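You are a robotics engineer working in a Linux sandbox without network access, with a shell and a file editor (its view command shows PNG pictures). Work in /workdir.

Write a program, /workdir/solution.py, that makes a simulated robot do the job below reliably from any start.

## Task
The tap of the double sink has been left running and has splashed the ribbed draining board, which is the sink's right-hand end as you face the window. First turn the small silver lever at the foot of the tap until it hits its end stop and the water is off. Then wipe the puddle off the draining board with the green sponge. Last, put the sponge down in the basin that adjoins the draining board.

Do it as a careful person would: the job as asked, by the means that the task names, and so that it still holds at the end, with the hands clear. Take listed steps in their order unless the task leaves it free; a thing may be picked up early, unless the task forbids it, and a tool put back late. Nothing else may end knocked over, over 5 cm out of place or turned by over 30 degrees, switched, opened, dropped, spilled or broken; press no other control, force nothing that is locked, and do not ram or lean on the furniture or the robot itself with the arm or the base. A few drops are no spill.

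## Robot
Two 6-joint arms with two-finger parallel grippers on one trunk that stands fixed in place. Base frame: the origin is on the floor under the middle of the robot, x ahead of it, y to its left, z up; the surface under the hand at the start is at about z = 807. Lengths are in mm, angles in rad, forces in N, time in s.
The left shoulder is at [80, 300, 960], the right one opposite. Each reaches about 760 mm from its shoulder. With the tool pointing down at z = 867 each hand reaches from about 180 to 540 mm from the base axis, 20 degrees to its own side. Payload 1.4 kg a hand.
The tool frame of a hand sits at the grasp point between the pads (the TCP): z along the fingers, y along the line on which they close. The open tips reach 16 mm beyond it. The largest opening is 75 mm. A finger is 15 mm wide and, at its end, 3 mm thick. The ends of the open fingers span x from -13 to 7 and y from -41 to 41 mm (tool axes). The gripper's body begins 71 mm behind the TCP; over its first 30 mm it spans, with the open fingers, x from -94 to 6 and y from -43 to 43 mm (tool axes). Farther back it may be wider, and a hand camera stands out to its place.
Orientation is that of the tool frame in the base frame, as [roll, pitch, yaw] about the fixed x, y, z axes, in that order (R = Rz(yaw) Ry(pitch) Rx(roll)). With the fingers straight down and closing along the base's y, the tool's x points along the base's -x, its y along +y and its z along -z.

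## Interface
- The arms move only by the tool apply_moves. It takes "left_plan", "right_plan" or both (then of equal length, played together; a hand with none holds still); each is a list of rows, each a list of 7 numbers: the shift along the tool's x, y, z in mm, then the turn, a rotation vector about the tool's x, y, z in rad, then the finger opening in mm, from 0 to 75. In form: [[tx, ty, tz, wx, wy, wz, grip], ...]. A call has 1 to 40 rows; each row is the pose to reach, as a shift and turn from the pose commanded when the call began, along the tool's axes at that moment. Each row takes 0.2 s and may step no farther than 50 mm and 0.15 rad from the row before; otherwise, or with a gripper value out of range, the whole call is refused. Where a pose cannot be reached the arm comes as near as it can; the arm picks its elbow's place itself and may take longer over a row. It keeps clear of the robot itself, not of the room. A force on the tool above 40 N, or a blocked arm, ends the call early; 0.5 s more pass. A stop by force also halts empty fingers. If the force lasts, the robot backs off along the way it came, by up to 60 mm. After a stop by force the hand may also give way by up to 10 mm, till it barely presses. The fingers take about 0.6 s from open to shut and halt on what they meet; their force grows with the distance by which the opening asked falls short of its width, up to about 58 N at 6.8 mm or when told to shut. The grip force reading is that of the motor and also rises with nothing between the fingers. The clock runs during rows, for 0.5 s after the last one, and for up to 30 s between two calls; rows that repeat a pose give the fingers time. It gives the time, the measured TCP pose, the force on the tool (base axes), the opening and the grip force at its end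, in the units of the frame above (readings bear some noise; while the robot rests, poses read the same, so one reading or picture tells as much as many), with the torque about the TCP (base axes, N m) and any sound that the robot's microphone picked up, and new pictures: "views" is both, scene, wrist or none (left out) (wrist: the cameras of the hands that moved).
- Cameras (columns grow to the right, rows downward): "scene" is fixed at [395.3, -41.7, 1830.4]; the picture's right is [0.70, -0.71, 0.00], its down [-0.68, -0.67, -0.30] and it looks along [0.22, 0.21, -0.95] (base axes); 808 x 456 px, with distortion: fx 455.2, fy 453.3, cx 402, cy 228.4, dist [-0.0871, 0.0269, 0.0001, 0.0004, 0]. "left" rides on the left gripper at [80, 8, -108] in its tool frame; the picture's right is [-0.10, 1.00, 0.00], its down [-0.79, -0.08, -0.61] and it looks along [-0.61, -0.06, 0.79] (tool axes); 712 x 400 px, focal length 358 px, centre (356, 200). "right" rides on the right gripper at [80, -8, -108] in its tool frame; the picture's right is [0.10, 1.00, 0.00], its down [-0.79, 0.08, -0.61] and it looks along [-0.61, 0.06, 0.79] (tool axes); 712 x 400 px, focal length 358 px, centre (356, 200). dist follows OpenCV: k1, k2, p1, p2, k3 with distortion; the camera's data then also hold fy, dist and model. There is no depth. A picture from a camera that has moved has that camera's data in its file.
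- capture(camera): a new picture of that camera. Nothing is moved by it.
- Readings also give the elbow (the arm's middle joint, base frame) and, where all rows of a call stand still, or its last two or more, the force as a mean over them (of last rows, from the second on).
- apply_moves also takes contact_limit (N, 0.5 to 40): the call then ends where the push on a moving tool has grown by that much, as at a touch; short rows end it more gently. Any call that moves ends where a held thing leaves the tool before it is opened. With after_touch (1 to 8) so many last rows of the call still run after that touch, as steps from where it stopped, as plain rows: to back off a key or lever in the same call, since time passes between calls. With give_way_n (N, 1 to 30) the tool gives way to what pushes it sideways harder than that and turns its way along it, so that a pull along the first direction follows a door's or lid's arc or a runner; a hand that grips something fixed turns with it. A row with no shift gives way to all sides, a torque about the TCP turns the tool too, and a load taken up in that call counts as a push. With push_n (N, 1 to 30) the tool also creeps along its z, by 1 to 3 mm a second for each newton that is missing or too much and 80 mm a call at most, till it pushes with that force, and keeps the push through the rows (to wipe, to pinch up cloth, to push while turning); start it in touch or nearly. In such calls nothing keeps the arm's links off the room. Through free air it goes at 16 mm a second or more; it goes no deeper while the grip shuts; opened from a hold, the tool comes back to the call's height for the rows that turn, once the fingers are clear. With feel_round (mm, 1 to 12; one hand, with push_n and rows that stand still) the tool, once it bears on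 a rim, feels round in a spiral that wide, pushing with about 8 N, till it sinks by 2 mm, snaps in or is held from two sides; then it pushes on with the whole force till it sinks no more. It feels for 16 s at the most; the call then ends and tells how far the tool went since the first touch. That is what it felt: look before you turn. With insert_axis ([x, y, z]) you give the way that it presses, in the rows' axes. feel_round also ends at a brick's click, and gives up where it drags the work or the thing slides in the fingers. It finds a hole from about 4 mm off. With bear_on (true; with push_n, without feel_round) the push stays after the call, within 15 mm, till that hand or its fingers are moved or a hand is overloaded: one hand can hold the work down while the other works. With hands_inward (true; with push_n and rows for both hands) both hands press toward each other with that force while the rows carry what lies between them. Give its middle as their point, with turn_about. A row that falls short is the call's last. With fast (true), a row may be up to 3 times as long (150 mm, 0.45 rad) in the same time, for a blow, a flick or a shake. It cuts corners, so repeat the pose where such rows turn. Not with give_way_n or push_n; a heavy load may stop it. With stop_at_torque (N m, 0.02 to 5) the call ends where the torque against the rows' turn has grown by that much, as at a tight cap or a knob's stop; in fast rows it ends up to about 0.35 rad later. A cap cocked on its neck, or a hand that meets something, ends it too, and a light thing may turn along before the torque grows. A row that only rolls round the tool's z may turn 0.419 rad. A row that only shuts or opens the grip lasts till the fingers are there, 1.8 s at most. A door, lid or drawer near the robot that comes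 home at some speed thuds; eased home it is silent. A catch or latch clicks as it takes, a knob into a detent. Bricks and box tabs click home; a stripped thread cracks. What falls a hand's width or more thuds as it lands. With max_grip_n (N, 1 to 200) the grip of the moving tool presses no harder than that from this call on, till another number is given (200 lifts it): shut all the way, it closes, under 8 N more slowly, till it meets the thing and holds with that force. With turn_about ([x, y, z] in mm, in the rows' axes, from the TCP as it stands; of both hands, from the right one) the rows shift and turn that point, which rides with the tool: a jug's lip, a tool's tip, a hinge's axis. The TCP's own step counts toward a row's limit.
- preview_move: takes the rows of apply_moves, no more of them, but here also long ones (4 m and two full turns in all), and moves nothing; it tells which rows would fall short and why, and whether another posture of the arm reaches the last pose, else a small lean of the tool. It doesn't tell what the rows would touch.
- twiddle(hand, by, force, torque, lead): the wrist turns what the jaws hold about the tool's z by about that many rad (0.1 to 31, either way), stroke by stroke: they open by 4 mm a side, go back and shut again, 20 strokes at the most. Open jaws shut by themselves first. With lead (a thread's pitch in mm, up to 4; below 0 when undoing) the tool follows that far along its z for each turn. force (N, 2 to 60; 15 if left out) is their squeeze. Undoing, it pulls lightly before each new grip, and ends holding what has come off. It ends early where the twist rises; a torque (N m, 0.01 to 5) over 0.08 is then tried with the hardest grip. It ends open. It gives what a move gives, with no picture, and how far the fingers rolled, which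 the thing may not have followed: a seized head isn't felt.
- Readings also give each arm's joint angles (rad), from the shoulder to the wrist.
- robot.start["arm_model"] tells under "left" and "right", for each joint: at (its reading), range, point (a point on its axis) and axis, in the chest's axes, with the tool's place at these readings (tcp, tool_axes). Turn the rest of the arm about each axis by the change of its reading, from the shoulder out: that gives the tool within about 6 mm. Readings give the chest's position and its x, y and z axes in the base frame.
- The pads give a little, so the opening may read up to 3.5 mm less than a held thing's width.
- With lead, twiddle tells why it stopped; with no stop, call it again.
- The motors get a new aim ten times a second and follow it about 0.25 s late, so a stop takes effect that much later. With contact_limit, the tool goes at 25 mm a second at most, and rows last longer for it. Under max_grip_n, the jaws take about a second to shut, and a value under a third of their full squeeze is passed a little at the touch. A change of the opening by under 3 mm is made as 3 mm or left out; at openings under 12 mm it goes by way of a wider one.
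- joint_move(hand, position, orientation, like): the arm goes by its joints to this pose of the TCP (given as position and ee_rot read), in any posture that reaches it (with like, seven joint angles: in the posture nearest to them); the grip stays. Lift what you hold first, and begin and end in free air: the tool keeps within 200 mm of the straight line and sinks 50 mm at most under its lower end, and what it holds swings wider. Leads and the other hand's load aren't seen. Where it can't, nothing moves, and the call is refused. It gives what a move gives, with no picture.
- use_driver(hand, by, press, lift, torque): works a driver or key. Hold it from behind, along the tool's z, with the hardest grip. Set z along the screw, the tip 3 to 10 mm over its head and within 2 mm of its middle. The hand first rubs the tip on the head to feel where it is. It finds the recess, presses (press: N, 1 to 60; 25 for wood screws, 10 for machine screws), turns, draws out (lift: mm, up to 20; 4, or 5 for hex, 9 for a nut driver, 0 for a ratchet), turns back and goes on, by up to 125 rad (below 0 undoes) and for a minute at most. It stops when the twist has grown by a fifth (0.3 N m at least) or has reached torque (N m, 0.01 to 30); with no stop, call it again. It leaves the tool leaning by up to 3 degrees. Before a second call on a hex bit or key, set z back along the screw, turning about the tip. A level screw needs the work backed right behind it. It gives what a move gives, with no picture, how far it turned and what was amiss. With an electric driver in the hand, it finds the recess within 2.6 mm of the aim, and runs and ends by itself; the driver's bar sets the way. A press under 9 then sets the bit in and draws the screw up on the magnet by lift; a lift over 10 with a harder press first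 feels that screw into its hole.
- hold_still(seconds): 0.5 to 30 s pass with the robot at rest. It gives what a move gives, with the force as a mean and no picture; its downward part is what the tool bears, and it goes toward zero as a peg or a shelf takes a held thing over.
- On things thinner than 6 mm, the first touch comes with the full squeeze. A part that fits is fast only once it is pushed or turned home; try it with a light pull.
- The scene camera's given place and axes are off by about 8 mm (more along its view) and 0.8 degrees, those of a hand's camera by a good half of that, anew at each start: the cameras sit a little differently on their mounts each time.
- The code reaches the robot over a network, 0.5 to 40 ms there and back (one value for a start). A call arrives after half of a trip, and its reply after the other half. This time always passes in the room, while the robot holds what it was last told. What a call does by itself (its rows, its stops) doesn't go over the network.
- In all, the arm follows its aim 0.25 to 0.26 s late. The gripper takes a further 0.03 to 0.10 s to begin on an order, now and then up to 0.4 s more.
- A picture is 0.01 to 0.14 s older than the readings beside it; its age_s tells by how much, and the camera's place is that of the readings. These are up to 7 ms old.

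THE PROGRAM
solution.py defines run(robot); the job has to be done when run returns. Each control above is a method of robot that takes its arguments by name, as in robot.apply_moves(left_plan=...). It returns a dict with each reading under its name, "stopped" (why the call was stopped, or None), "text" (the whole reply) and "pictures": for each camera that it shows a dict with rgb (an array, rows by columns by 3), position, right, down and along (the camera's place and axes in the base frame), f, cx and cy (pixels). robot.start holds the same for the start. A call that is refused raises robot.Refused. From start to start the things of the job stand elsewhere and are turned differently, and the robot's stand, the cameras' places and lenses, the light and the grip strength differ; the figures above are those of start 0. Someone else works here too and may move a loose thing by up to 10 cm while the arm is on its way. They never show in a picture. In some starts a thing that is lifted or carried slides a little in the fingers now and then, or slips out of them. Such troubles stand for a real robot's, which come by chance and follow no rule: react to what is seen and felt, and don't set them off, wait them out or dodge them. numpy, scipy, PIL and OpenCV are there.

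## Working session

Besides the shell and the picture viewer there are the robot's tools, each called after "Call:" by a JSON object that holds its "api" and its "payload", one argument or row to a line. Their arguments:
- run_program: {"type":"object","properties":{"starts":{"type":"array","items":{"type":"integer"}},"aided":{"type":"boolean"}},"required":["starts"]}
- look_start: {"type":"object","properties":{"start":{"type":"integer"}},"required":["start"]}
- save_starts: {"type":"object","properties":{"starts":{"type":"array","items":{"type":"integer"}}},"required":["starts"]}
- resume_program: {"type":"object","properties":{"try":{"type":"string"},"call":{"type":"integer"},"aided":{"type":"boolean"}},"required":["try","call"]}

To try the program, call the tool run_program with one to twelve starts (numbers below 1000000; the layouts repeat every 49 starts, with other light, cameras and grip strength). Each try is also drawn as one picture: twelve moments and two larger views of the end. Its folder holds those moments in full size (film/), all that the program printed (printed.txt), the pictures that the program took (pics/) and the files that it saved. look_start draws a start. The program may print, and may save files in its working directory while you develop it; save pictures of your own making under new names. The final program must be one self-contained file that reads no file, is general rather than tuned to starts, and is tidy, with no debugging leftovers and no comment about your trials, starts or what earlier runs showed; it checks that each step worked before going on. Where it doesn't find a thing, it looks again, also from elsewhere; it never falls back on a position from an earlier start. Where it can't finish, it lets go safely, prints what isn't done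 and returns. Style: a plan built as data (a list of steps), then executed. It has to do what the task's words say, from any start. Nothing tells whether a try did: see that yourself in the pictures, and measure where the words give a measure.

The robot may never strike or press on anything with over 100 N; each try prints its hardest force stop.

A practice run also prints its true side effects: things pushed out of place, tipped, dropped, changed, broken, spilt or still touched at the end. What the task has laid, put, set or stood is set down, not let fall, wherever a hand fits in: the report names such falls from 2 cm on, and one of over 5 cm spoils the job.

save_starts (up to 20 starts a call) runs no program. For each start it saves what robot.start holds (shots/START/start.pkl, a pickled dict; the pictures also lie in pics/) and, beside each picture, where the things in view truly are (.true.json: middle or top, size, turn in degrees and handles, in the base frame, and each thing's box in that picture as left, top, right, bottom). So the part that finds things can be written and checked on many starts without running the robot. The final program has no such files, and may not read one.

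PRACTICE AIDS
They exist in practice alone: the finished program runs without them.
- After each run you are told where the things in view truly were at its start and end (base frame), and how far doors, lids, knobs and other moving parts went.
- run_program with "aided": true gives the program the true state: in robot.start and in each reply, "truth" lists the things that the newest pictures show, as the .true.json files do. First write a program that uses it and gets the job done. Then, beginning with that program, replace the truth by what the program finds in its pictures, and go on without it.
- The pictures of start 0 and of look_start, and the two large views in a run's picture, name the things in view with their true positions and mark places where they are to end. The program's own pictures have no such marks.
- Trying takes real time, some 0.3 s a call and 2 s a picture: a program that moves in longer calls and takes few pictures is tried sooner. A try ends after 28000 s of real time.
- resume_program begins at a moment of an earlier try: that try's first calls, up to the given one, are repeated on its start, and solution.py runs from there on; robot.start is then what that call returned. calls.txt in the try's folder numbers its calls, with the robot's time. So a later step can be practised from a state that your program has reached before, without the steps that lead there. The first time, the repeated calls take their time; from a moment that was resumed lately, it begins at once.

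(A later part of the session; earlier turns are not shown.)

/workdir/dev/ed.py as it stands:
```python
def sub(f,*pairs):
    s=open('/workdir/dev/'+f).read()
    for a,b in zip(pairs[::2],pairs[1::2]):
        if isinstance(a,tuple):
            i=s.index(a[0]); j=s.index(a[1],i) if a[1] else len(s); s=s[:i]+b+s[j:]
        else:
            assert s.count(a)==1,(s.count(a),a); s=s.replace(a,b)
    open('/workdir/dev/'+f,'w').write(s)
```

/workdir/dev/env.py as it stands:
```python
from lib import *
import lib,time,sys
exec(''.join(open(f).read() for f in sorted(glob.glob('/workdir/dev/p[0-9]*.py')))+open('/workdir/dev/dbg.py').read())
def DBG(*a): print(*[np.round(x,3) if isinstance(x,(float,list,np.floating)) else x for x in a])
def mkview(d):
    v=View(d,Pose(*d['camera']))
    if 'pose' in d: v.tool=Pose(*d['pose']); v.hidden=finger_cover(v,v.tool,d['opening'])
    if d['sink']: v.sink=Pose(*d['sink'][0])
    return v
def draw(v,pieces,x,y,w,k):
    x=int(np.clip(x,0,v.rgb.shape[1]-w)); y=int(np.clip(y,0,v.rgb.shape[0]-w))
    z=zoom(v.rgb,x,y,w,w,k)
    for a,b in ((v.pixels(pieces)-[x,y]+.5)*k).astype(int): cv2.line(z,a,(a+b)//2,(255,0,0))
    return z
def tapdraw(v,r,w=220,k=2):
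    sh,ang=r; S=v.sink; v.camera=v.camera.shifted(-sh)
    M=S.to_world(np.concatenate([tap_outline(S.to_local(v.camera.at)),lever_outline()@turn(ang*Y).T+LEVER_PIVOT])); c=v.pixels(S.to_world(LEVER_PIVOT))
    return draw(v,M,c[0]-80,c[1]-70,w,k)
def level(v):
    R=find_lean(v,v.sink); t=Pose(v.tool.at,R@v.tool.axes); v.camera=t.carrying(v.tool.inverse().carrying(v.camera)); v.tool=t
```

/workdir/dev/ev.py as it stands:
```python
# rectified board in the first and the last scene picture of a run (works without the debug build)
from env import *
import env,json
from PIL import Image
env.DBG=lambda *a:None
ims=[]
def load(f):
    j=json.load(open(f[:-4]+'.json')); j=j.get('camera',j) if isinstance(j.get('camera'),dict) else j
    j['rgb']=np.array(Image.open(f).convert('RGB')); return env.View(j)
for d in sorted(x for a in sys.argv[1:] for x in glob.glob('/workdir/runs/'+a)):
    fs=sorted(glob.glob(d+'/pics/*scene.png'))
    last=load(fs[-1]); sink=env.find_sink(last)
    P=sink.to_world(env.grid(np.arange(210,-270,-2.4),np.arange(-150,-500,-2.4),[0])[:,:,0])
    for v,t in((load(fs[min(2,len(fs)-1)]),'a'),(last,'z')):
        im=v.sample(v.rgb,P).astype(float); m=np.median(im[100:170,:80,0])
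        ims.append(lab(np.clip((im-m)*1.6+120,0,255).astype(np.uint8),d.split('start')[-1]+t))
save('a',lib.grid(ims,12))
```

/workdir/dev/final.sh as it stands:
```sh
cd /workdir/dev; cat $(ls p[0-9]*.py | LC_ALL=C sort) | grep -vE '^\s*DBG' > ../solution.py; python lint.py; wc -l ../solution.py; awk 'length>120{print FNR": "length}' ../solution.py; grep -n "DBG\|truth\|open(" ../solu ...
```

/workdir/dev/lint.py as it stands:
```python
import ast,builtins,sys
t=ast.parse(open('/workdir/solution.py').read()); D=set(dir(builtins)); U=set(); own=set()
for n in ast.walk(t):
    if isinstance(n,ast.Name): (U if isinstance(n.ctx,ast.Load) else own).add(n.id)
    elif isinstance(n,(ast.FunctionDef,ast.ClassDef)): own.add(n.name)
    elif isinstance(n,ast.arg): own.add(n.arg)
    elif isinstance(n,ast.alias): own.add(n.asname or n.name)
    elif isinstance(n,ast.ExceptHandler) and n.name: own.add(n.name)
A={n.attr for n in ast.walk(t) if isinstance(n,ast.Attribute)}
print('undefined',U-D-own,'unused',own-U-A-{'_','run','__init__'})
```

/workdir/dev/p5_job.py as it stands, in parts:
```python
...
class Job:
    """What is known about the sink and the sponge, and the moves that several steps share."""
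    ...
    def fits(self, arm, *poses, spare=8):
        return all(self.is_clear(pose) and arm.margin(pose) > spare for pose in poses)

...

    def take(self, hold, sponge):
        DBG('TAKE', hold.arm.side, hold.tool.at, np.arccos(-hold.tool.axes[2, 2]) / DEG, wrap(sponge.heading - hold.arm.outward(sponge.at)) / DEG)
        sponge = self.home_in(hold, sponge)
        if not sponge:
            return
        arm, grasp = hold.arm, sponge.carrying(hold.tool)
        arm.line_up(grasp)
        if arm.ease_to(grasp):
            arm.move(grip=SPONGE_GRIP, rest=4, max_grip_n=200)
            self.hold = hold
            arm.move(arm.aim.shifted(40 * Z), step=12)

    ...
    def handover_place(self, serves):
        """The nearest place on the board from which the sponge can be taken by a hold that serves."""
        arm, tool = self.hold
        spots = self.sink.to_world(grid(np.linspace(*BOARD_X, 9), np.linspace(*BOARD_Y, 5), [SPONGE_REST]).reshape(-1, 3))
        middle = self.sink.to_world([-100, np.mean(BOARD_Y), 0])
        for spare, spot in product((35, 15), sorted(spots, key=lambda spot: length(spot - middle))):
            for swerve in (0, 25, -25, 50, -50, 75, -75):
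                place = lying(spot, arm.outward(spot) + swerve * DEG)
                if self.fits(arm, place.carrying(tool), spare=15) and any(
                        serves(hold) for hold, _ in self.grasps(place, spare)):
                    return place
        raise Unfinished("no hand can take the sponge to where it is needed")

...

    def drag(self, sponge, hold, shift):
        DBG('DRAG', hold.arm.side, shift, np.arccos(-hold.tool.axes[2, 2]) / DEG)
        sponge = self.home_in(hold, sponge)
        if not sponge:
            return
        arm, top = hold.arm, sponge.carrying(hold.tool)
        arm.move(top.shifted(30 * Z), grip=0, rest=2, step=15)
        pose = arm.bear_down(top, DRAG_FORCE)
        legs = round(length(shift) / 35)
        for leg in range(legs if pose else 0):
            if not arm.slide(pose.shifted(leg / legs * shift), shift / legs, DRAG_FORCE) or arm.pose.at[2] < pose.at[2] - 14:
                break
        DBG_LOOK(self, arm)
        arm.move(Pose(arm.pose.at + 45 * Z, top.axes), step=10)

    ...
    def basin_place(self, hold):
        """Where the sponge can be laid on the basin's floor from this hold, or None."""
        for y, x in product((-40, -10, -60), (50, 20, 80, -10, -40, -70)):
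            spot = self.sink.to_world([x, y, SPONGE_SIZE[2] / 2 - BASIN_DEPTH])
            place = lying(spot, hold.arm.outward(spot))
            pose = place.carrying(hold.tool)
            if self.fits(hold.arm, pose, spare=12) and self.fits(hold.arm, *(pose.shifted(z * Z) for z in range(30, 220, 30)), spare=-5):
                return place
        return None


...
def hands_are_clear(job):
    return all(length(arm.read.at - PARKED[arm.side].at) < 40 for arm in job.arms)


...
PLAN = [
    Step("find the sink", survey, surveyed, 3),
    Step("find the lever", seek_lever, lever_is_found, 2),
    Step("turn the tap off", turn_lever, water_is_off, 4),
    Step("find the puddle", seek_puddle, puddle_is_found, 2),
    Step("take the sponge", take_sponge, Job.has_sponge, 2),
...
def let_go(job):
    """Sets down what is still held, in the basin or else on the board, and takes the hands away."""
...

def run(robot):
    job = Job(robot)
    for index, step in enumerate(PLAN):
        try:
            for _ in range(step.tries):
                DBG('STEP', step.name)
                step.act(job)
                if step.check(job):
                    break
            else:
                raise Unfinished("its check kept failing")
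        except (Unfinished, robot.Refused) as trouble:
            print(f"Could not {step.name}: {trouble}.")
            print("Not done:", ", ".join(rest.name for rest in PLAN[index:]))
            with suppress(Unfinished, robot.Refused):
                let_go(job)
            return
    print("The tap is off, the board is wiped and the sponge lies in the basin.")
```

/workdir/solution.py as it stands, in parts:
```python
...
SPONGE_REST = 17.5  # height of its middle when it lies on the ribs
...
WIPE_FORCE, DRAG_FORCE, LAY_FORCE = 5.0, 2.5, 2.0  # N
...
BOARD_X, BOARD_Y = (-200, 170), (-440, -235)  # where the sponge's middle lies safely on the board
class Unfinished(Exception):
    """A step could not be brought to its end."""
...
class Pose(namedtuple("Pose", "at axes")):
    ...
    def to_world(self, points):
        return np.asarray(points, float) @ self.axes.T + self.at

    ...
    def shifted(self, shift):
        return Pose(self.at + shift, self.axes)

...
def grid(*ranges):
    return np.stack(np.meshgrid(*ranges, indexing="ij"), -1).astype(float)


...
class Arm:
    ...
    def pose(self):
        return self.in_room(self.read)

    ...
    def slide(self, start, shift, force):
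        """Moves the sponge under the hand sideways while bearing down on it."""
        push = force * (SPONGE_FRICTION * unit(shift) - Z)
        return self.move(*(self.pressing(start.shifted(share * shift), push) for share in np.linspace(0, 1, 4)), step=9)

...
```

```bash
cd /workdir/dev && python - <<'P'
from ed import sub
sub('p5_job.py',
'''        spots = self.sink.to_world(grid(np.linspace(*BOARD_X, 9), np.linspace(*BOARD_Y, 5), [SPONGE_REST]).reshape(-1, 3))
''','''        spots = grid(np.linspace(*BOARD_X, 9), np.linspace(*BOARD_Y, 5), [SPONGE_REST])
        spots = self.sink.to_world(spots.reshape(-1, 3))
''',
'''            if not arm.slide(pose.shifted(leg / legs * shift), shift / legs, DRAG_FORCE) or arm.pose.at[2] < pose.at[2] - 14:
                break
''','''            moved = arm.slide(pose.shifted(leg / legs * shift), shift / legs, DRAG_FORCE)
            slid_off = arm.pose.at[2] < pose.at[2] - 14
            if slid_off or not moved:
                break
''',
'''            if self.fits(hold.arm, pose, spare=12) and self.fits(hold.arm, *(pose.shifted(z * Z) for z in range(30, 220, 30)), spare=-5):
''','''            way_down = [pose.shifted(height * Z) for height in range(30, 220, 30)]
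            if self.fits(hold.arm, pose, spare=12) and self.fits(hold.arm, *way_down, spare=-5):
''',
'''    def take(self, hold, sponge):
''','''    def take(self, hold, sponge):
        """Grips and lifts the sponge, unless a close look doesn't find it where it was seen."""
''',
'''    def drag(self, sponge, hold, shift):
''','''    def drag(self, sponge, hold, shift):
        """Pulls the sponge over the board with a fingertip."""
''',
('def run(robot):',None),
'''def carry_out(step, job):
    for _ in range(step.tries):
        DBG('STEP', step.name)
        step.act(job)
        if step.check(job):
            return
    raise Unfinished("its check kept failing")


def run(robot):
    job = Job(robot)
    for index, step in enumerate(PLAN):
        try:
            carry_out(step, job)
        except (Unfinished, robot.Refused) as trouble:
            print(f"Could not {step.name}: {trouble}.")
            with suppress(Unfinished, robot.Refused):
                let_go(job)
            undone = [rest.name for rest in PLAN[index:] if rest.act is not withdraw or not hands_are_clear(job)]
            print("Not done:", ", ".join(undone))
            return
    print("The tap is off, the board is wiped and the sponge lies in the basin.")
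''')
P
bash final.sh; tail -48 ../solution.py; grep -n "#" ../solution.py | cut -c1-140; python -c "
import importlib.util as u; s=u.spec_from_file_location('s','/workdir/solution.py'); m=u.module_from_spec(s); s.loader.exec_module(m); print('ok')"; rm -rf /workdir/__pycache__
```

```text
undefined set() unused set()
1250 ../solution.py
    return all(length(arm.read.at - PARKED[arm.side].at) < 40 for arm in job.arms)


Step = namedtuple("Step", "name act check tries")

PLAN = [
    Step("find the sink", survey, surveyed, 3),
    Step("find the lever", seek_lever, lever_is_found, 2),
    Step("turn the tap off", turn_lever, water_is_off, 4),
    Step("find the puddle", seek_puddle, puddle_is_found, 2),
    Step("take the sponge", take_sponge, Job.has_sponge, 2),
    Step("wipe the draining board", wipe, board_is_dry, 4),
    Step("put the sponge in the basin", lay_in_basin, sponge_is_in_basin, 3),
    Step("take the hands away", withdraw, hands_are_clear, 2),
]


def let_go(job):
    """Sets down what is still held, in the basin or else on the board, and takes the hands away."""
    if job.hold and job.basin_place(job.hold):
        job.lay(job.basin_place(job.hold))
    if job.hold:
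        job.lay(job.handover_place(bool))
    if job.sink:
        withdraw(job)


def carry_out(step, job):
    for _ in range(step.tries):
        step.act(job)
        if step.check(job):
            return
    raise Unfinished("its check kept failing")


def run(robot):
    job = Job(robot)
    for index, step in enumerate(PLAN):
        try:
            carry_out(step, job)
        except (Unfinished, robot.Refused) as trouble:
            print(f"Could not {step.name}: {trouble}.")
            with suppress(Unfinished, robot.Refused):
                let_go(job)
            undone = [rest.name for rest in PLAN[index:] if rest.act is not withdraw or not hands_are_clear(job)]
            print("Not done:", ", ".join(undone))
            return
    print("The tap is off, the board is wiped and the sponge lies in the basin.")
19:# The shapes by which things are recognised (sink frame).
30:SPONGE_REST = 17.5  # height of its middle when it lies on the ribs
31:GREEN, PALE_GREEN = 0.21, 0.11  # its least excess of green, and that of its top where the window's sheen lies on it
33:# The robot.
39:JOINT_STIFFNESS = np.array([80e3, 80e3, 80e3, 11e3, 11e3, 11e3])  # N mm per rad
41:HAND_CORNERS = np.array(list(product((68, 92), (-20, 20), (-96, -120)))  # camera
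42:                        + list(product((6, -94), (-43, 43), (-71, -190))))  # body and wrist
45:# How the work is done.
46:TAP_STATIONS = [(20, 0, 100, 20, 62), (50, -10, 85, 25, 66), (-20, 0, 130, 15, 56)]  # x, y, z, heading, tilt
48:HAND_FLEX = 0.65  # mm for each N, which the motors don't sense
50:WIPE_FORCE, DRAG_FORCE, LAY_FORCE = 5.0, 2.5, 2.0  # N
51:LEAST_LEVER_FORCE, MOST_LEVER_FORCE = 2.0, 16.0  # N
53:BOARD_X, BOARD_Y = (-200, 170), (-440, -235)  # where the sponge's middle lies safely on the board
60:# ---------------------------------------------------------------- geometry
152:# ---------------------------------------------------------------- pictures
399:    least = np.interp(green, [190, 240], [least, 0.35])  # glaring steel looks slightly green
554:# ---------------------------------------------------------------- the arms
672:                if not (loss and self.feels_something):  # foam that eases in the grip is reported as lost too
739:# ---------------------------------------------------------------- the robot at the sink
741:Hold = namedtuple("Hold", "arm tool")  # the tool's pose is in the sponge's frame
765:        self.false_leads = []  # where the sponge seemed to be, but a close look didn't find it
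767:    # Moving about
801:        if not self.hold:  # swinging round with the arm drawn in keeps it away from the spout
806:        if length(arm.sent.at - arm.read.at) > 35:  # in free air, so the command was cut short
814:    # Looking
894:    # Handling the sponge
975:        pulls.sort(key=lambda pull: round(pull[2].axes[2, 2], 2))  # the steepest hand first
1056:# ---------------------------------------------------------------- the steps
ok
```

Call:
{"api": "run_program", "payload": {
  "starts": [2022,2023,2024,2025,2026,2027,2039,2041,2042,2044,2046,2047]
}}

```text
start 2022: the program ran to its end; ended at 134 s after 92 calls; force stops 0; side effects: none; picture: runs/027_start2022/film.png
truly, at the start (base frame, mm): tap lever middle [803.0, 276.0, 891.0], turned to 50.0 degrees (shut 0.0, open 50.0); sponge middle [553.0, -140.0, 847.0]; right sink top [547.0, 201.0, 666.0], turned 176.0 degrees; swivel spout middle [737.0, 316.0, 1082.0], turned to 0.0 degrees (shut -50.0, open 30.0); soap bar middle [807.0, 163.0, 844.0], turned -179.0 degrees; soap dish middle [807.0, 163.0, 839.0], turned 176.0 degrees
truly, at the end (base frame, mm): tap lever middle [797.0, 277.0, 876.0], turned to -0.0 degrees (shut 0.0, open 50.0); sponge middle [604.0, 157.0, 682.0]; right sink top [547.0, 201.0, 666.0], turned 176.0 degrees; swivel spout middle [737.0, 316.0, 1082.0], turned to -0.0 degrees (shut -50.0, open 30.0)
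truly, parts that move: tap lever turns from 0 (shut) to 50 (open) degrees: 50 at the start, -0 to 50 on the way, -0 at the end; swivel spout turns from -50 (shut) to 30 (open) degrees: 0 at the start, 0 to 0 on the way, -0 at the end
The tap is off, the board is wiped and the sponge lies in the basin.

start 2023: the program ran to its end; ended at 165 s after 113 calls; force stops 0; side effects: none; picture: runs/027_start2023/film.png
truly, at the start (base frame, mm): tap lever middle [811.0, 298.0, 900.0], turned to 50.0 degrees (shut 0.0, open 50.0); sponge middle [640.0, -61.0, 856.0]; right sink top [556.0, 219.0, 675.0], turned 176.0 degrees; swivel spout middle [744.0, 337.0, 1090.0], turned to 0.0 degrees (shut -50.0, open 30.0); soap bar middle [817.0, 185.0, 853.0], turned -179.0 degrees; soap dish middle [817.0, 185.0, 848.0], turned 176.0 degrees
truly, at the end (base frame, mm): tap lever middle [804.0, 298.0, 885.0], turned to -0.0 degrees (shut 0.0, open 50.0); sponge middle [616.0, 179.0, 691.0]; right sink top [556.0, 219.0, 675.0], turned 176.0 degrees; swivel spout middle [744.0, 337.0, 1090.0], turned to -0.0 degrees (shut -50.0, open 30.0)
truly, parts that move: tap lever turns from 0 (shut) to 50 (open) degrees: 50 at the start, -0 to 50 on the way, -0 at the end; swivel spout turns from -50 (shut) to 30 (open) degrees: 0 at the start, 0 to 0 on the way, -0 at the end
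The tap is off, the board is wiped and the sponge lies in the basin.

start 2024: the program ran to its end; ended at 144 s after 96 calls; force stops 0; side effects: none; picture: runs/027_start2024/film.png
truly, at the start (base frame, mm): tap lever middle [818.0, 219.0, 895.0], turned to 50.0 degrees (shut 0.0, open 50.0); sponge middle [646.0, -183.0, 852.0]; right sink top [570.0, 121.0, 670.0], turned -179.0 degrees; swivel spout middle [748.0, 253.0, 1086.0], turned to 0.0 degrees (shut -50.0, open 30.0)
truly, at the end (base frame, mm): tap lever middle [811.0, 219.0, 880.0], turned to -0.0 degrees (shut 0.0, open 50.0); sponge middle [570.0, 117.0, 687.0]; right sink top [570.0, 121.0, 670.0], turned -179.0 degrees; swivel spout middle [748.0, 253.0, 1086.0], turned to -0.0 degrees (shut -50.0, open 30.0)
truly, parts that move: tap lever turns from 0 (shut) to 50 (open) degrees: 50 at the start, -0 to 50 on the way, -0 at the end; swivel spout turns from -50 (shut) to 30 (open) degrees: 0 at the start, 0 to 0 on the way, -0 at the end
The tap is off, the board is wiped and the sponge lies in the basin.

start 2025: the program ran to its end; ended at 157 s after 106 calls; force stops 0; side effects: none; picture: runs/027_start2025/film.png
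truly, at the start (base frame, mm): tap lever middle [788.0, 414.0, 909.0], turned to 50.0 degrees (shut 0.0, open 50.0); sponge middle [589.0, -28.0, 865.0]; right sink top [548.0, 297.0, 684.0], turned -175.0 degrees; swivel spout middle [716.0, 442.0, 1099.0], turned to 0.0 degrees (shut -50.0, open 30.0); soap bar middle [810.0, 303.0, 862.0], turned -170.0 degrees; soap dish middle [810.0, 303.0, 857.0], turned -175.0 degrees
truly, at the end (base frame, mm): tap lever middle [781.0, 413.0, 894.0], turned to -0.0 degrees (shut 0.0, open 50.0); sponge middle [612.0, 263.0, 700.0]; right sink top [548.0, 297.0, 684.0], turned -175.0 degrees; swivel spout middle [716.0, 442.0, 1099.0], turned to -0.0 degrees (shut -50.0, open 30.0)
truly, parts that move: tap lever turns from 0 (shut) to 50 (open) degrees: 50 at the start, -0 to 50 on the way, -0 at the end; swivel spout turns from -50 (shut) to 30 (open) degrees: 0 at the start, 0 to 0 on the way, -0 at the end
The tap is off, the board is wiped and the sponge lies in the basin.

start 2026: the program ran to its end; ended at 209 s after 136 calls; force stops 0; side effects: none; picture: runs/027_start2026/film.png
truly, at the start (base frame, mm): tap lever middle [787.0, 333.0, 903.0], turned to 50.0 degrees (shut 0.0, open 50.0); sponge middle [690.0, -109.0, 860.0]; right sink top [549.0, 212.0, 679.0], turned -174.0 degrees; swivel spout middle [714.0, 360.0, 1094.0], turned to 0.0 degrees (shut -50.0, open 30.0); soap bar middle [812.0, 222.0, 857.0], turned -169.0 degrees; soap dish middle [812.0, 222.0, 852.0], turned -174.0 degrees
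truly, at the end (base frame, mm): tap lever middle [780.0, 332.0, 889.0], turned to -0.0 degrees (shut 0.0, open 50.0); sponge middle [610.0, 177.0, 695.0]; right sink top [549.0, 212.0, 679.0], turned -174.0 degrees; swivel spout middle [714.0, 360.0, 1094.0], turned to -0.0 degrees (shut -50.0, open 30.0)
truly, parts that move: tap lever turns from 0 (shut) to 50 (open) degrees: 50 at the start, -0 to 50 on the way, -0 at the end; swivel spout turns from -50 (shut) to 30 (open) degrees: 0 at the start, 0 to 0 on the way, -0 at the end
The tap is off, the board is wiped and the sponge lies in the basin.

start 2027: the program ran to its end; ended at 199 s after 130 calls; force stops 0; side effects: none; picture: runs/027_start2027/film.png
truly, at the start (base frame, mm): tap lever middle [798.0, 297.0, 904.0], turned to 50.0 degrees (shut 0.0, open 50.0); sponge middle [710.0, -162.0, 860.0]; right sink top [555.0, 188.0, 679.0], turned -177.0 degrees; swivel spout middle [727.0, 328.0, 1094.0], turned to 0.0 degrees (shut -50.0, open 30.0); soap bar middle [817.0, 186.0, 857.0], turned -172.0 degrees; soap dish middle [817.0, 186.0, 852.0], turned -177.0 degrees
truly, at the end (base frame, mm): tap lever middle [791.0, 297.0, 889.0], turned to -0.0 degrees (shut 0.0, open 50.0); sponge middle [614.0, 145.0, 695.0]; right sink top [555.0, 188.0, 679.0], turned -177.0 degrees; swivel spout middle [727.0, 328.0, 1094.0], turned to -0.0 degrees (shut -50.0, open 30.0)
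truly, parts that move: tap lever turns from 0 (shut) to 50 (open) degrees: 50 at the start, -0 to 50 on the way, -0 at the end; swivel spout turns from -50 (shut) to 30 (open) degrees: 0 at the start, 0 to 0 on the way, -0 at the end
The tap is off, the board is wiped and the sponge lies in the basin.

start 2039: the program ran to its end; ended at 166 s after 106 calls; force stops 0; side effects: none; picture: runs/027_start2039/film.png
truly, at the start (base frame, mm): tap lever middle [799.0, 184.0, 909.0], turned to 50.0 degrees (shut 0.0, open 50.0); sponge middle [701.0, -203.0, 866.0]; right sink top [551.0, 83.0, 684.0], turned -179.0 degrees; swivel spout middle [728.0, 217.0, 1100.0], turned to 0.0 degrees (shut -50.0, open 30.0); cutlery pot middle [563.0, 681.0, 922.0], turned -171.0 degrees
truly, at the end (base frame, mm): tap lever middle [792.0, 183.0, 894.0], turned to -0.0 degrees (shut 0.0, open 50.0); sponge middle [553.0, 85.0, 701.0]; right sink top [551.0, 83.0, 684.0], turned -179.0 degrees; cutlery pot middle [563.0, 681.0, 922.0], turned -171.0 degrees; swivel spout middle [728.0, 217.0, 1100.0], turned to -0.0 degrees (shut -50.0, open 30.0)
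truly, parts that move: tap lever turns from 0 (shut) to 50 (open) degrees: 50 at the start, -0 to 50 on the way, -0 at the end; swivel spout turns from -50 (shut) to 30 (open) degrees: 0 at the start, 0 to 0 on the way, -0 at the end
The tap is off, the board is wiped and the sponge lies in the basin.

start 2041: the program ran to its end; ended at 176 s after 118 calls; force stops 0; side effects: none; picture: runs/027_start2041/film.png
truly, at the start (base frame, mm): tap lever middle [827.0, 313.0, 906.0], turned to 50.0 degrees (shut 0.0, open 50.0); sponge middle [633.0, -197.0, 862.0]; right sink top [577.0, 218.0, 681.0], turned -180.0 degrees; swivel spout middle [757.0, 348.0, 1096.0], turned to 0.0 degrees (shut -50.0, open 30.0)
truly, at the end (base frame, mm): tap lever middle [820.0, 313.0, 891.0], turned to -0.0 degrees (shut 0.0, open 50.0); sponge middle [632.0, 169.0, 697.0]; right sink top [577.0, 218.0, 681.0], turned -180.0 degrees; swivel spout middle [757.0, 348.0, 1096.0], turned to -0.0 degrees (shut -50.0, open 30.0)
truly, parts that move: tap lever turns from 0 (shut) to 50 (open) degrees: 50 at the start, -0 to 50 on the way, -0 at the end; swivel spout turns from -50 (shut) to 30 (open) degrees: 0 at the start, 0 to 0 on the way, -0 at the end
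The tap is off, the board is wiped and the sponge lies in the basin.

start 2042: the program ran to its end; ended at 157 s after 100 calls; force stops 0; side effects: none; picture: runs/027_start2042/film.png
truly, at the start (base frame, mm): tap lever middle [808.0, 258.0, 892.0], turned to 50.0 degrees (shut 0.0, open 50.0); sponge middle [635.0, -245.0, 849.0]; right sink top [566.0, 147.0, 668.0], turned -176.0 degrees; swivel spout middle [737.0, 288.0, 1083.0], turned to 0.0 degrees (shut -50.0, open 30.0)
truly, at the end (base frame, mm): tap lever middle [801.0, 258.0, 878.0], turned to -0.0 degrees (shut 0.0, open 50.0); sponge middle [557.0, 143.0, 684.0]; right sink top [566.0, 147.0, 668.0], turned -176.0 degrees; swivel spout middle [737.0, 288.0, 1083.0], turned to -0.0 degrees (shut -50.0, open 30.0)
truly, parts that move: tap lever turns from 0 (shut) to 50 (open) degrees: 50 at the start, -0 to 50 on the way, -0 at the end; swivel spout turns from -50 (shut) to 30 (open) degrees: 0 at the start, 0 to 0 on the way, -0 at the end
The tap is off, the board is wiped and the sponge lies in the basin.

start 2044: the program ran to its end; ended at 168 s after 115 calls; force stops 0; side effects: none; picture: runs/027_start2044/film.png
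truly, at the start (base frame, mm): tap lever middle [820.0, 451.0, 907.0], turned to 50.0 degrees (shut 0.0, open 50.0); sponge middle [542.0, -52.0, 863.0]; right sink top [581.0, 332.0, 682.0], turned -174.0 degrees; swivel spout middle [747.0, 479.0, 1098.0], turned to 0.0 degrees (shut -50.0, open 30.0); soap bar middle [843.0, 340.0, 860.0], turned -169.0 degrees; soap dish middle [843.0, 340.0, 855.0], turned -174.0 degrees
truly, at the end (base frame, mm): tap lever middle [813.0, 451.0, 892.0], turned to -0.0 degrees (shut 0.0, open 50.0); sponge middle [636.0, 295.0, 698.0]; right sink top [581.0, 332.0, 682.0], turned -174.0 degrees; swivel spout middle [747.0, 479.0, 1098.0], turned to -0.0 degrees (shut -50.0, open 30.0)
truly, parts that move: tap lever turns from 0 (shut) to 50 (open) degrees: 50 at the start, -0 to 50 on the way, -0 at the end; swivel spout turns from -50 (shut) to 30 (open) degrees: 0 at the start, 0 to 0 on the way, -0 at the end
The tap is off, the board is wiped and the sponge lies in the basin.

start 2046: the program ran to its end; ended at 168 s after 108 calls; force stops 0; side effects: none; picture: runs/027_start2046/film.png
truly, at the start (base frame, mm): tap lever middle [780.0, 288.0, 890.0], turned to 50.0 degrees (shut 0.0, open 50.0); sponge middle [709.0, -141.0, 846.0]; right sink top [539.0, 172.0, 665.0], turned -175.0 degrees; swivel spout middle [707.0, 317.0, 1081.0], turned to 0.0 degrees (shut -50.0, open 30.0); soap bar middle [801.0, 177.0, 843.0], turned -170.0 degrees; soap dish middle [801.0, 177.0, 838.0], turned -175.0 degrees
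truly, at the end (base frame, mm): tap lever middle [773.0, 287.0, 875.0], turned to -0.0 degrees (shut 0.0, open 50.0); sponge middle [541.0, 161.0, 681.0]; right sink top [539.0, 172.0, 665.0], turned -175.0 degrees; swivel spout middle [707.0, 317.0, 1081.0], turned to 0.0 degrees (shut -50.0, open 30.0)
truly, parts that move: tap lever turns from 0 (shut) to 50 (open) degrees: 50 at the start, -0 to 50 on the way, -0 at the end; swivel spout turns from -50 (shut) to 30 (open) degrees: 0 at the start, 0 to 0 on the way, 0 at the end
The tap is off, the board is wiped and the sponge lies in the basin.

start 2047: the program ran to its end; ended at 164 s after 112 calls; force stops 0; side effects: none; picture: runs/027_start2047/film.png
truly, at the start (base frame, mm): tap lever middle [802.0, 290.0, 890.0], turned to 50.0 degrees (shut 0.0, open 50.0); sponge middle [504.0, -170.0, 847.0]; right sink top [553.0, 195.0, 665.0], turned 180.0 degrees; swivel spout middle [733.0, 325.0, 1081.0], turned to 0.0 degrees (shut -50.0, open 30.0); soap bar middle [815.0, 177.0, 843.0], turned -175.0 degrees; soap dish middle [815.0, 177.0, 838.0], turned 180.0 degrees
truly, at the end (base frame, mm): tap lever middle [795.0, 290.0, 875.0], turned to -0.0 degrees (shut 0.0, open 50.0); sponge middle [609.0, 158.0, 682.0]; right sink top [553.0, 195.0, 665.0], turned 180.0 degrees; swivel spout middle [733.0, 325.0, 1081.0], turned to -0.0 degrees (shut -50.0, open 30.0)
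truly, parts that move: tap lever turns from 0 (shut) to 50 (open) degrees: 50 at the start, -0 to 50 on the way, -0 at the end; swivel spout turns from -50 (shut) to 30 (open) degrees: 0 at the start, 0 to 0 on the way, -0 at the end
The tap is off, the board is wiped and the sponge lies in the basin.
```

```bash
cd /workdir/dev && python ev.py '027*'
```

```text
(no output)
```

View /workdir/v/a.png

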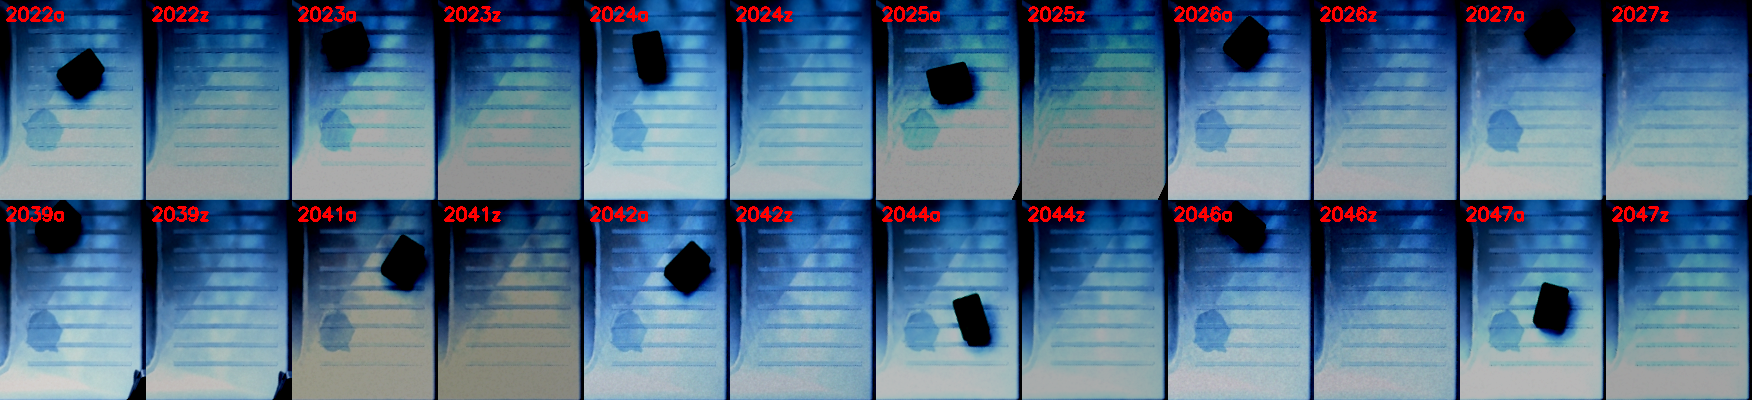

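View /workdir/runs/027_start2026/film.png

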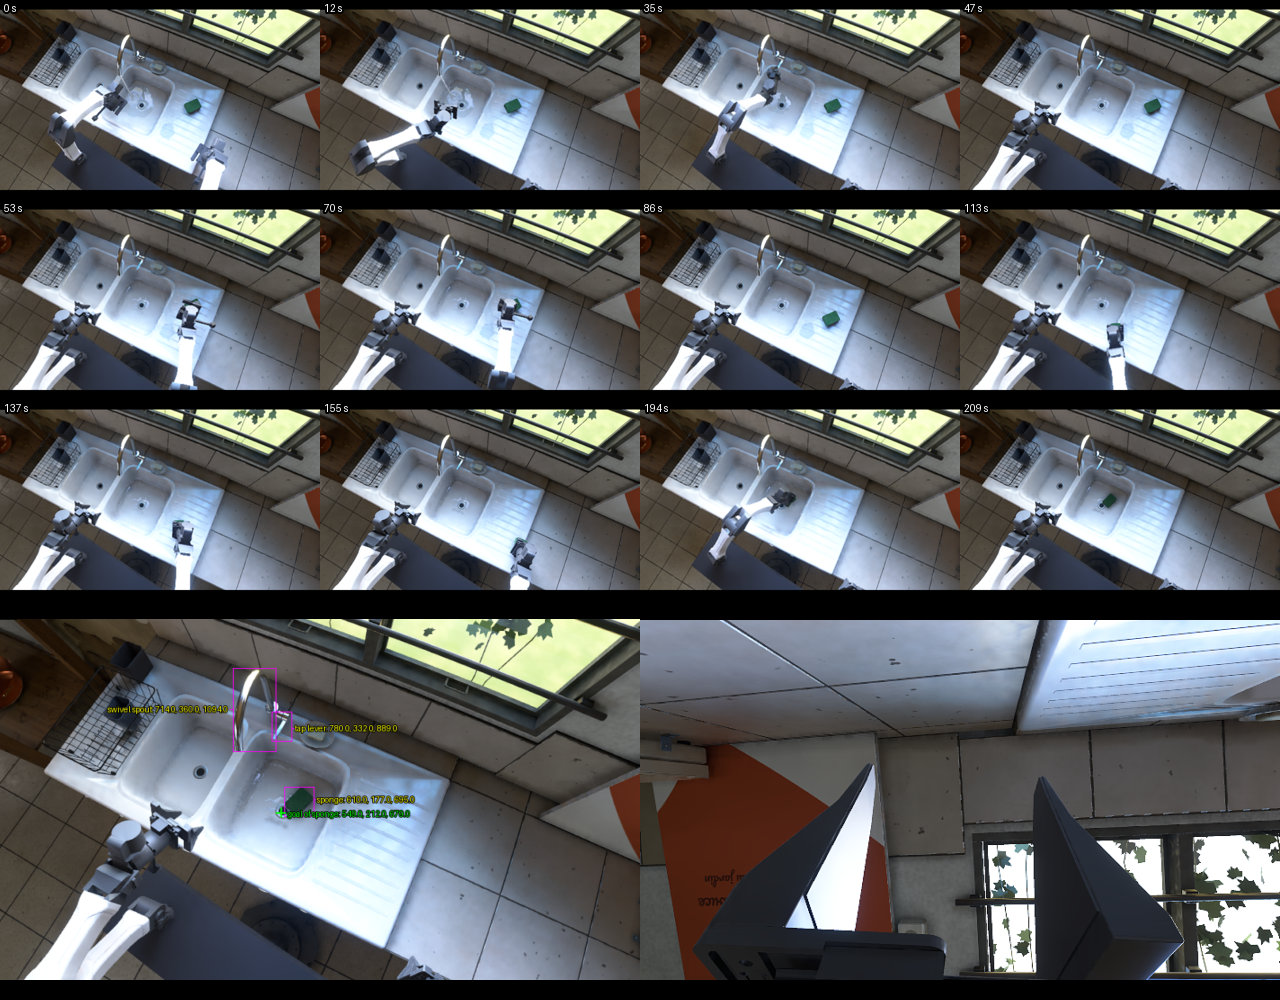

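Call:
{"api": "run_program", "payload": {
  "starts": [7777,55555,100003,250017,333333,404040,512345,600601,707077,812812,900009,987654]
}}

```text
start 7777: the program ran to its end; ended at 163 s after 115 calls; force stops 0; side effects: none; picture: runs/028_start7777/film.png
truly, at the start (base frame, mm): tap lever middle [730.0, 342.0, 893.0], turned to 50.0 degrees (shut 0.0, open 50.0); sponge middle [452.0, -161.0, 850.0]; right sink top [491.0, 223.0, 669.0], turned -174.0 degrees; swivel spout middle [658.0, 370.0, 1084.0], turned to 0.0 degrees (shut -50.0, open 30.0)
truly, at the end (base frame, mm): tap lever middle [723.0, 341.0, 879.0], turned to -0.0 degrees (shut 0.0, open 50.0); sponge middle [550.0, 183.0, 685.0]; right sink top [491.0, 223.0, 669.0], turned -174.0 degrees; swivel spout middle [658.0, 370.0, 1084.0], turned to -0.0 degrees (shut -50.0, open 30.0)
truly, parts that move: tap lever turns from 0 (shut) to 50 (open) degrees: 50 at the start, -0 to 50 on the way, -0 at the end; swivel spout turns from -50 (shut) to 30 (open) degrees: 0 at the start, 0 to 0 on the way, -0 at the end
The tap is off, the board is wiped and the sponge lies in the basin.

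start 55555: the program ran to its end; ended at 168 s after 115 calls; force stops 0; side effects: none; picture: runs/028_start55555/film.png
truly, at the start (base frame, mm): tap lever middle [802.0, 290.0, 892.0], turned to 50.0 degrees (shut 0.0, open 50.0); sponge middle [504.0, -170.0, 848.0]; right sink top [553.0, 195.0, 667.0], turned 180.0 degrees; swivel spout middle [733.0, 325.0, 1082.0], turned to 0.0 degrees (shut -50.0, open 30.0); soap bar middle [815.0, 177.0, 845.0], turned -175.0 degrees; soap dish middle [815.0, 177.0, 840.0], turned 180.0 degrees
truly, at the end (base frame, mm): tap lever middle [795.0, 290.0, 877.0], turned to -0.0 degrees (shut 0.0, open 50.0); sponge middle [607.0, 150.0, 683.0]; right sink top [553.0, 195.0, 667.0], turned 180.0 degrees; swivel spout middle [733.0, 325.0, 1082.0], turned to -0.0 degrees (shut -50.0, open 30.0)
truly, parts that move: tap lever turns from 0 (shut) to 50 (open) degrees: 50 at the start, -0 to 50 on the way, -0 at the end; swivel spout turns from -50 (shut) to 30 (open) degrees: 0 at the start, 0 to 0 on the way, -0 at the end
The tap is off, the board is wiped and the sponge lies in the basin.

start 100003: the program ran to its end; ended at 167 s after 113 calls; force stops 0; side effects: none; picture: runs/028_start100003/film.png
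truly, at the start (base frame, mm): tap lever middle [822.0, 260.0, 890.0], turned to 50.0 degrees (shut 0.0, open 50.0); sponge middle [581.0, -185.0, 847.0]; right sink top [570.0, 170.0, 666.0], turned 179.0 degrees; swivel spout middle [753.0, 296.0, 1081.0], turned to 0.0 degrees (shut -50.0, open 30.0)
truly, at the end (base frame, mm): tap lever middle [815.0, 260.0, 876.0], turned to -0.0 degrees (shut 0.0, open 50.0); sponge middle [624.0, 132.0, 682.0]; right sink top [570.0, 170.0, 666.0], turned 179.0 degrees; swivel spout middle [753.0, 296.0, 1081.0], turned to -0.0 degrees (shut -50.0, open 30.0)
truly, parts that move: tap lever turns from 0 (shut) to 50 (open) degrees: 50 at the start, -0 to 50 on the way, -0 at the end; swivel spout turns from -50 (shut) to 30 (open) degrees: 0 at the start, 0 to 0 on the way, -0 at the end
The tap is off, the board is wiped and the sponge lies in the basin.

start 250017: the program ran to its end; ended at 141 s after 94 calls; force stops 0; side effects: none; picture: runs/028_start250017/film.png
truly, at the start (base frame, mm): tap lever middle [730.0, 221.0, 891.0], turned to 50.0 degrees (shut 0.0, open 50.0); sponge middle [604.0, -169.0, 847.0]; right sink top [482.0, 121.0, 666.0], turned -179.0 degrees; swivel spout middle [659.0, 255.0, 1082.0], turned to 0.0 degrees (shut -50.0, open 30.0); soap bar middle [744.0, 109.0, 844.0], turned -174.0 degrees; soap dish middle [744.0, 109.0, 839.0], turned -179.0 degrees; cutlery pot middle [495.0, 719.0, 904.0], turned -171.0 degrees
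truly, at the end (base frame, mm): tap lever middle [723.0, 221.0, 876.0], turned to -0.0 degrees (shut 0.0, open 50.0); sponge middle [541.0, 111.0, 682.0]; right sink top [482.0, 121.0, 666.0], turned -179.0 degrees; swivel spout middle [659.0, 255.0, 1082.0], turned to -0.0 degrees (shut -50.0, open 30.0); cutlery pot middle [495.0, 719.0, 904.0], turned -171.0 degrees
truly, parts that move: tap lever turns from 0 (shut) to 50 (open) degrees: 50 at the start, -0 to 50 on the way, -0 at the end; swivel spout turns from -50 (shut) to 30 (open) degrees: 0 at the start, 0 to 0 on the way, -0 at the end
The tap is off, the board is wiped and the sponge lies in the basin.

start 333333: the program ran to its end; ended at 168 s after 116 calls; force stops 0; side effects: none; picture: runs/028_start333333/film.png
truly, at the start (base frame, mm): tap lever middle [820.0, 451.0, 906.0], turned to 50.0 degrees (shut 0.0, open 50.0); sponge middle [542.0, -52.0, 863.0]; right sink top [581.0, 332.0, 681.0], turned -174.0 degrees; swivel spout middle [747.0, 479.0, 1097.0], turned to 0.0 degrees (shut -50.0, open 30.0); soap bar middle [843.0, 340.0, 859.0], turned -169.0 degrees; soap dish middle [843.0, 340.0, 854.0], turned -174.0 degrees
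truly, at the end (base frame, mm): tap lever middle [813.0, 451.0, 891.0], turned to -0.0 degrees (shut 0.0, open 50.0); sponge middle [639.0, 299.0, 698.0]; right sink top [581.0, 332.0, 681.0], turned -174.0 degrees; swivel spout middle [747.0, 479.0, 1097.0], turned to -0.0 degrees (shut -50.0, open 30.0)
truly, parts that move: tap lever turns from 0 (shut) to 50 (open) degrees: 50 at the start, 0 to 50 on the way, -0 at the end; swivel spout turns from -50 (shut) to 30 (open) degrees: 0 at the start, 0 to 0 on the way, -0 at the end
The tap is off, the board is wiped and the sponge lies in the basin.

start 404040: the program ran to its end; ended at 164 s after 114 calls; force stops 0; side effects: none; picture: runs/028_start404040/film.png
truly, at the start (base frame, mm): tap lever middle [830.0, 352.0, 902.0], turned to 50.0 degrees (shut 0.0, open 50.0); sponge middle [552.0, -151.0, 858.0]; right sink top [591.0, 233.0, 677.0], turned -174.0 degrees; swivel spout middle [757.0, 380.0, 1092.0], turned to 0.0 degrees (shut -50.0, open 30.0)
truly, at the end (base frame, mm): tap lever middle [823.0, 351.0, 887.0], turned to -0.0 degrees (shut 0.0, open 50.0); sponge middle [650.0, 199.0, 693.0]; right sink top [591.0, 233.0, 677.0], turned -174.0 degrees; swivel spout middle [757.0, 380.0, 1092.0], turned to 0.0 degrees (shut -50.0, open 30.0)
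truly, parts that move: tap lever turns from 0 (shut) to 50 (open) degrees: 50 at the start, -0 to 50 on the way, -0 at the end; swivel spout turns from -50 (shut) to 30 (open) degrees: 0 at the start, 0 to 0 on the way, 0 at the end
The tap is off, the board is wiped and the sponge lies in the basin.

start 512345: the program ran to its end; ended at 211 s after 136 calls; force stops 0; side effects: none; picture: runs/028_start512345/film.png
truly, at the start (base frame, mm): tap lever middle [835.0, 302.0, 899.0], turned to 50.0 degrees (shut 0.0, open 50.0); sponge middle [691.0, -37.0, 855.0]; right sink top [598.0, 178.0, 674.0], turned -173.0 degrees; curtain ring middle [382.0, -160.0, 758.0], slid to 0.0 (shut 0.0, open 158.0); swivel spout middle [761.0, 328.0, 1089.0], turned to 0.0 degrees (shut -50.0, open 30.0)
truly, at the end (base frame, mm): tap lever middle [828.0, 301.0, 884.0], turned to -0.0 degrees (shut 0.0, open 50.0); sponge middle [658.0, 134.0, 690.0]; right sink top [598.0, 178.0, 674.0], turned -173.0 degrees; swivel spout middle [761.0, 328.0, 1089.0], turned to -0.0 degrees (shut -50.0, open 30.0)
truly, parts that move: tap lever turns from 0 (shut) to 50 (open) degrees: 50 at the start, -0 to 50 on the way, -0 at the end; curtain ring slides from 0 (shut) to 158 (open) mm: 0 at the start, 0 to 0 on the way, 0 at the end; swivel spout turns from -50 (shut) to 30 (open) degrees: 0 at the start, 0 to 0 on the way, -0 at the end
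The tap is off, the board is wiped and the sponge lies in the basin.

start 600601: the program ran to its end; ended at 177 s after 114 calls; force stops 0; side effects: none; picture: runs/028_start600601/film.png
truly, at the start (base frame, mm): tap lever middle [844.0, 356.0, 909.0], turned to 50.0 degrees (shut 0.0, open 50.0); sponge middle [608.0, -143.0, 866.0]; right sink top [588.0, 282.0, 684.0], turned 175.0 degrees; swivel spout middle [778.0, 397.0, 1100.0], turned to 0.0 degrees (shut -50.0, open 30.0)
truly, at the end (base frame, mm): tap lever middle [838.0, 357.0, 894.0], turned to -0.0 degrees (shut 0.0, open 50.0); sponge middle [650.0, 239.0, 701.0]; right sink top [588.0, 282.0, 684.0], turned 175.0 degrees
truly, parts that move: tap lever turns from 0 (shut) to 50 (open) degrees: 50 at the start, -0 to 50 on the way, -0 at the end; swivel spout turns from -50 (shut) to 30 (open) degrees: 0 at the start, 0 to 0 on the way, -0 at the end
The tap is off, the board is wiped and the sponge lies in the basin.

start 707077: the program ran to its end; ended at 182 s after 121 calls; force stops 0; side effects: none; picture: runs/028_start707077/film.png
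truly, at the start (base frame, mm): tap lever middle [815.0, 335.0, 906.0], turned to 50.0 degrees (shut 0.0, open 50.0); sponge middle [634.0, -91.0, 863.0]; right sink top [570.0, 230.0, 682.0], turned -178.0 degrees; swivel spout middle [744.0, 367.0, 1097.0], turned to 0.0 degrees (shut -50.0, open 30.0); soap bar middle [832.0, 223.0, 860.0], turned -173.0 degrees; soap dish middle [832.0, 223.0, 855.0], turned -178.0 degrees
truly, at the end (base frame, mm): tap lever middle [809.0, 335.0, 892.0], turned to -0.0 degrees (shut 0.0, open 50.0); sponge middle [625.0, 186.0, 698.0]; right sink top [570.0, 230.0, 682.0], turned -178.0 degrees; swivel spout middle [744.0, 367.0, 1097.0], turned to -0.0 degrees (shut -50.0, open 30.0)
truly, parts that move: tap lever turns from 0 (shut) to 50 (open) degrees: 50 at the start, -0 to 50 on the way, -0 at the end; swivel spout turns from -50 (shut) to 30 (open) degrees: 0 at the start, 0 to 0 on the way, -0 at the end
The tap is off, the board is wiped and the sponge lies in the basin.

start 812812: the program ran to its end; ended at 172 s after 112 calls; force stops 0; side effects: none; picture: runs/028_start812812/film.png
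truly, at the start (base frame, mm): tap lever middle [792.0, 312.0, 903.0], turned to 50.0 degrees (shut 0.0, open 50.0); sponge middle [653.0, -34.0, 859.0]; right sink top [546.0, 208.0, 678.0], turned -178.0 degrees; swivel spout middle [721.0, 345.0, 1093.0], turned to 0.0 degrees (shut -50.0, open 30.0); soap bar middle [808.0, 200.0, 856.0], turned -173.0 degrees; soap dish middle [808.0, 200.0, 851.0], turned -178.0 degrees
truly, at the end (base frame, mm): tap lever middle [785.0, 312.0, 888.0], turned to -0.0 degrees (shut 0.0, open 50.0); sponge middle [605.0, 170.0, 694.0]; right sink top [546.0, 208.0, 678.0], turned -178.0 degrees; swivel spout middle [721.0, 345.0, 1093.0], turned to -0.0 degrees (shut -50.0, open 30.0)
truly, parts that move: tap lever turns from 0 (shut) to 50 (open) degrees: 50 at the start, -0 to 50 on the way, -0 at the end; swivel spout turns from -50 (shut) to 30 (open) degrees: 0 at the start, 0 to 0 on the way, -0 at the end
The tap is off, the board is wiped and the sponge lies in the basin.

start 900009: the program ran to its end; ended at 164 s after 106 calls; force stops 0; side effects: none; picture: runs/028_start900009/film.png
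truly, at the start (base frame, mm): tap lever middle [727.0, 155.0, 895.0], turned to 50.0 degrees (shut 0.0, open 50.0); sponge middle [656.0, -174.0, 851.0]; right sink top [486.0, 40.0, 670.0], turned -176.0 degrees; cutlery pot middle [464.0, 638.0, 908.0], turned -168.0 degrees; swivel spout middle [655.0, 184.0, 1086.0], turned to 0.0 degrees (shut -50.0, open 30.0); dish rack middle [414.0, 694.0, 886.0], turned -176.0 degrees; soap bar middle [748.0, 43.0, 848.0], turned -171.0 degrees; soap dish middle [748.0, 43.0, 843.0], turned -176.0 degrees
truly, at the end (base frame, mm): tap lever middle [720.0, 154.0, 880.0], turned to -0.0 degrees (shut 0.0, open 50.0); sponge middle [548.0, 13.0, 686.0]; right sink top [486.0, 40.0, 670.0], turned -176.0 degrees; cutlery pot middle [464.0, 638.0, 908.0], turned -168.0 degrees; swivel spout middle [655.0, 184.0, 1086.0], turned to 0.0 degrees (shut -50.0, open 30.0); dish rack middle [414.0, 694.0, 886.0], turned -176.0 degrees
truly, parts that move: tap lever turns from 0 (shut) to 50 (open) degrees: 50 at the start, -0 to 50 on the way, -0 at the end; swivel spout turns from -50 (shut) to 30 (open) degrees: 0 at the start, 0 to 0 on the way, 0 at the end
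The tap is off, the board is wiped and the sponge lies in the basin.

start 987654: the program ran to its end; ended at 195 s after 135 calls; force stops 0; side effects: none; picture: runs/028_start987654/film.png
truly, at the start (base frame, mm): tap lever middle [759.0, 292.0, 896.0], turned to 50.0 degrees (shut 0.0, open 50.0); sponge middle [619.0, -84.0, 853.0]; right sink top [515.0, 184.0, 672.0], turned -177.0 degrees; swivel spout middle [688.0, 323.0, 1087.0], turned to 0.0 degrees (shut -50.0, open 30.0)
truly, at the end (base frame, mm): tap lever middle [753.0, 292.0, 881.0], turned to -0.0 degrees (shut 0.0, open 50.0); sponge middle [570.0, 148.0, 688.0]; right sink top [515.0, 184.0, 672.0], turned -177.0 degrees; swivel spout middle [688.0, 323.0, 1087.0], turned to -0.0 degrees (shut -50.0, open 30.0)
truly, parts that move: tap lever turns from 0 (shut) to 50 (open) degrees: 50 at the start, -0 to 50 on the way, -0 at the end; swivel spout turns from -50 (shut) to 30 (open) degrees: 0 at the start, 0 to 0 on the way, -0 at the end
The tap is off, the board is wiped and the sponge lies in the basin.
```

```bash
cd /workdir/dev && python ev.py '028*'; cmp ../solution.py ../runs/028_start987654/solution.py && echo same; head -c 500 ../runs/028_start987654/calls.txt; echo; grep -il "thud\|heard\|blocked\|left the tool" ../runs/02[78]*/calls.txt ../runs/02[78]*/printed.txt | wc -l
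```

```text
same
1 0.5 s capture
2 6.6 s apply_moves
3 6.6 s capture
4 9.8 s apply_moves
5 9.8 s capture
6 12.0 s apply_moves
7 13.5 s apply_moves
8 13.5 s capture
9 16.4 s apply_moves
10 16.4 s capture
11 19.2 s apply_moves
12 20.4 s apply_moves
13 21.7 s apply_moves
14 22.6 s apply_moves
15 24.1 s apply_moves
16 25.3 s apply_moves
17 26.4 s apply_moves
18 27.3 s apply_moves
19 28.3 s apply_moves
20 29.2 s apply_moves
21 30.1 s apply_moves
22 31.0 s apply_moves
23 32.2 s apply_moves
24 33.3 s apply_moves
25 34.
0
```

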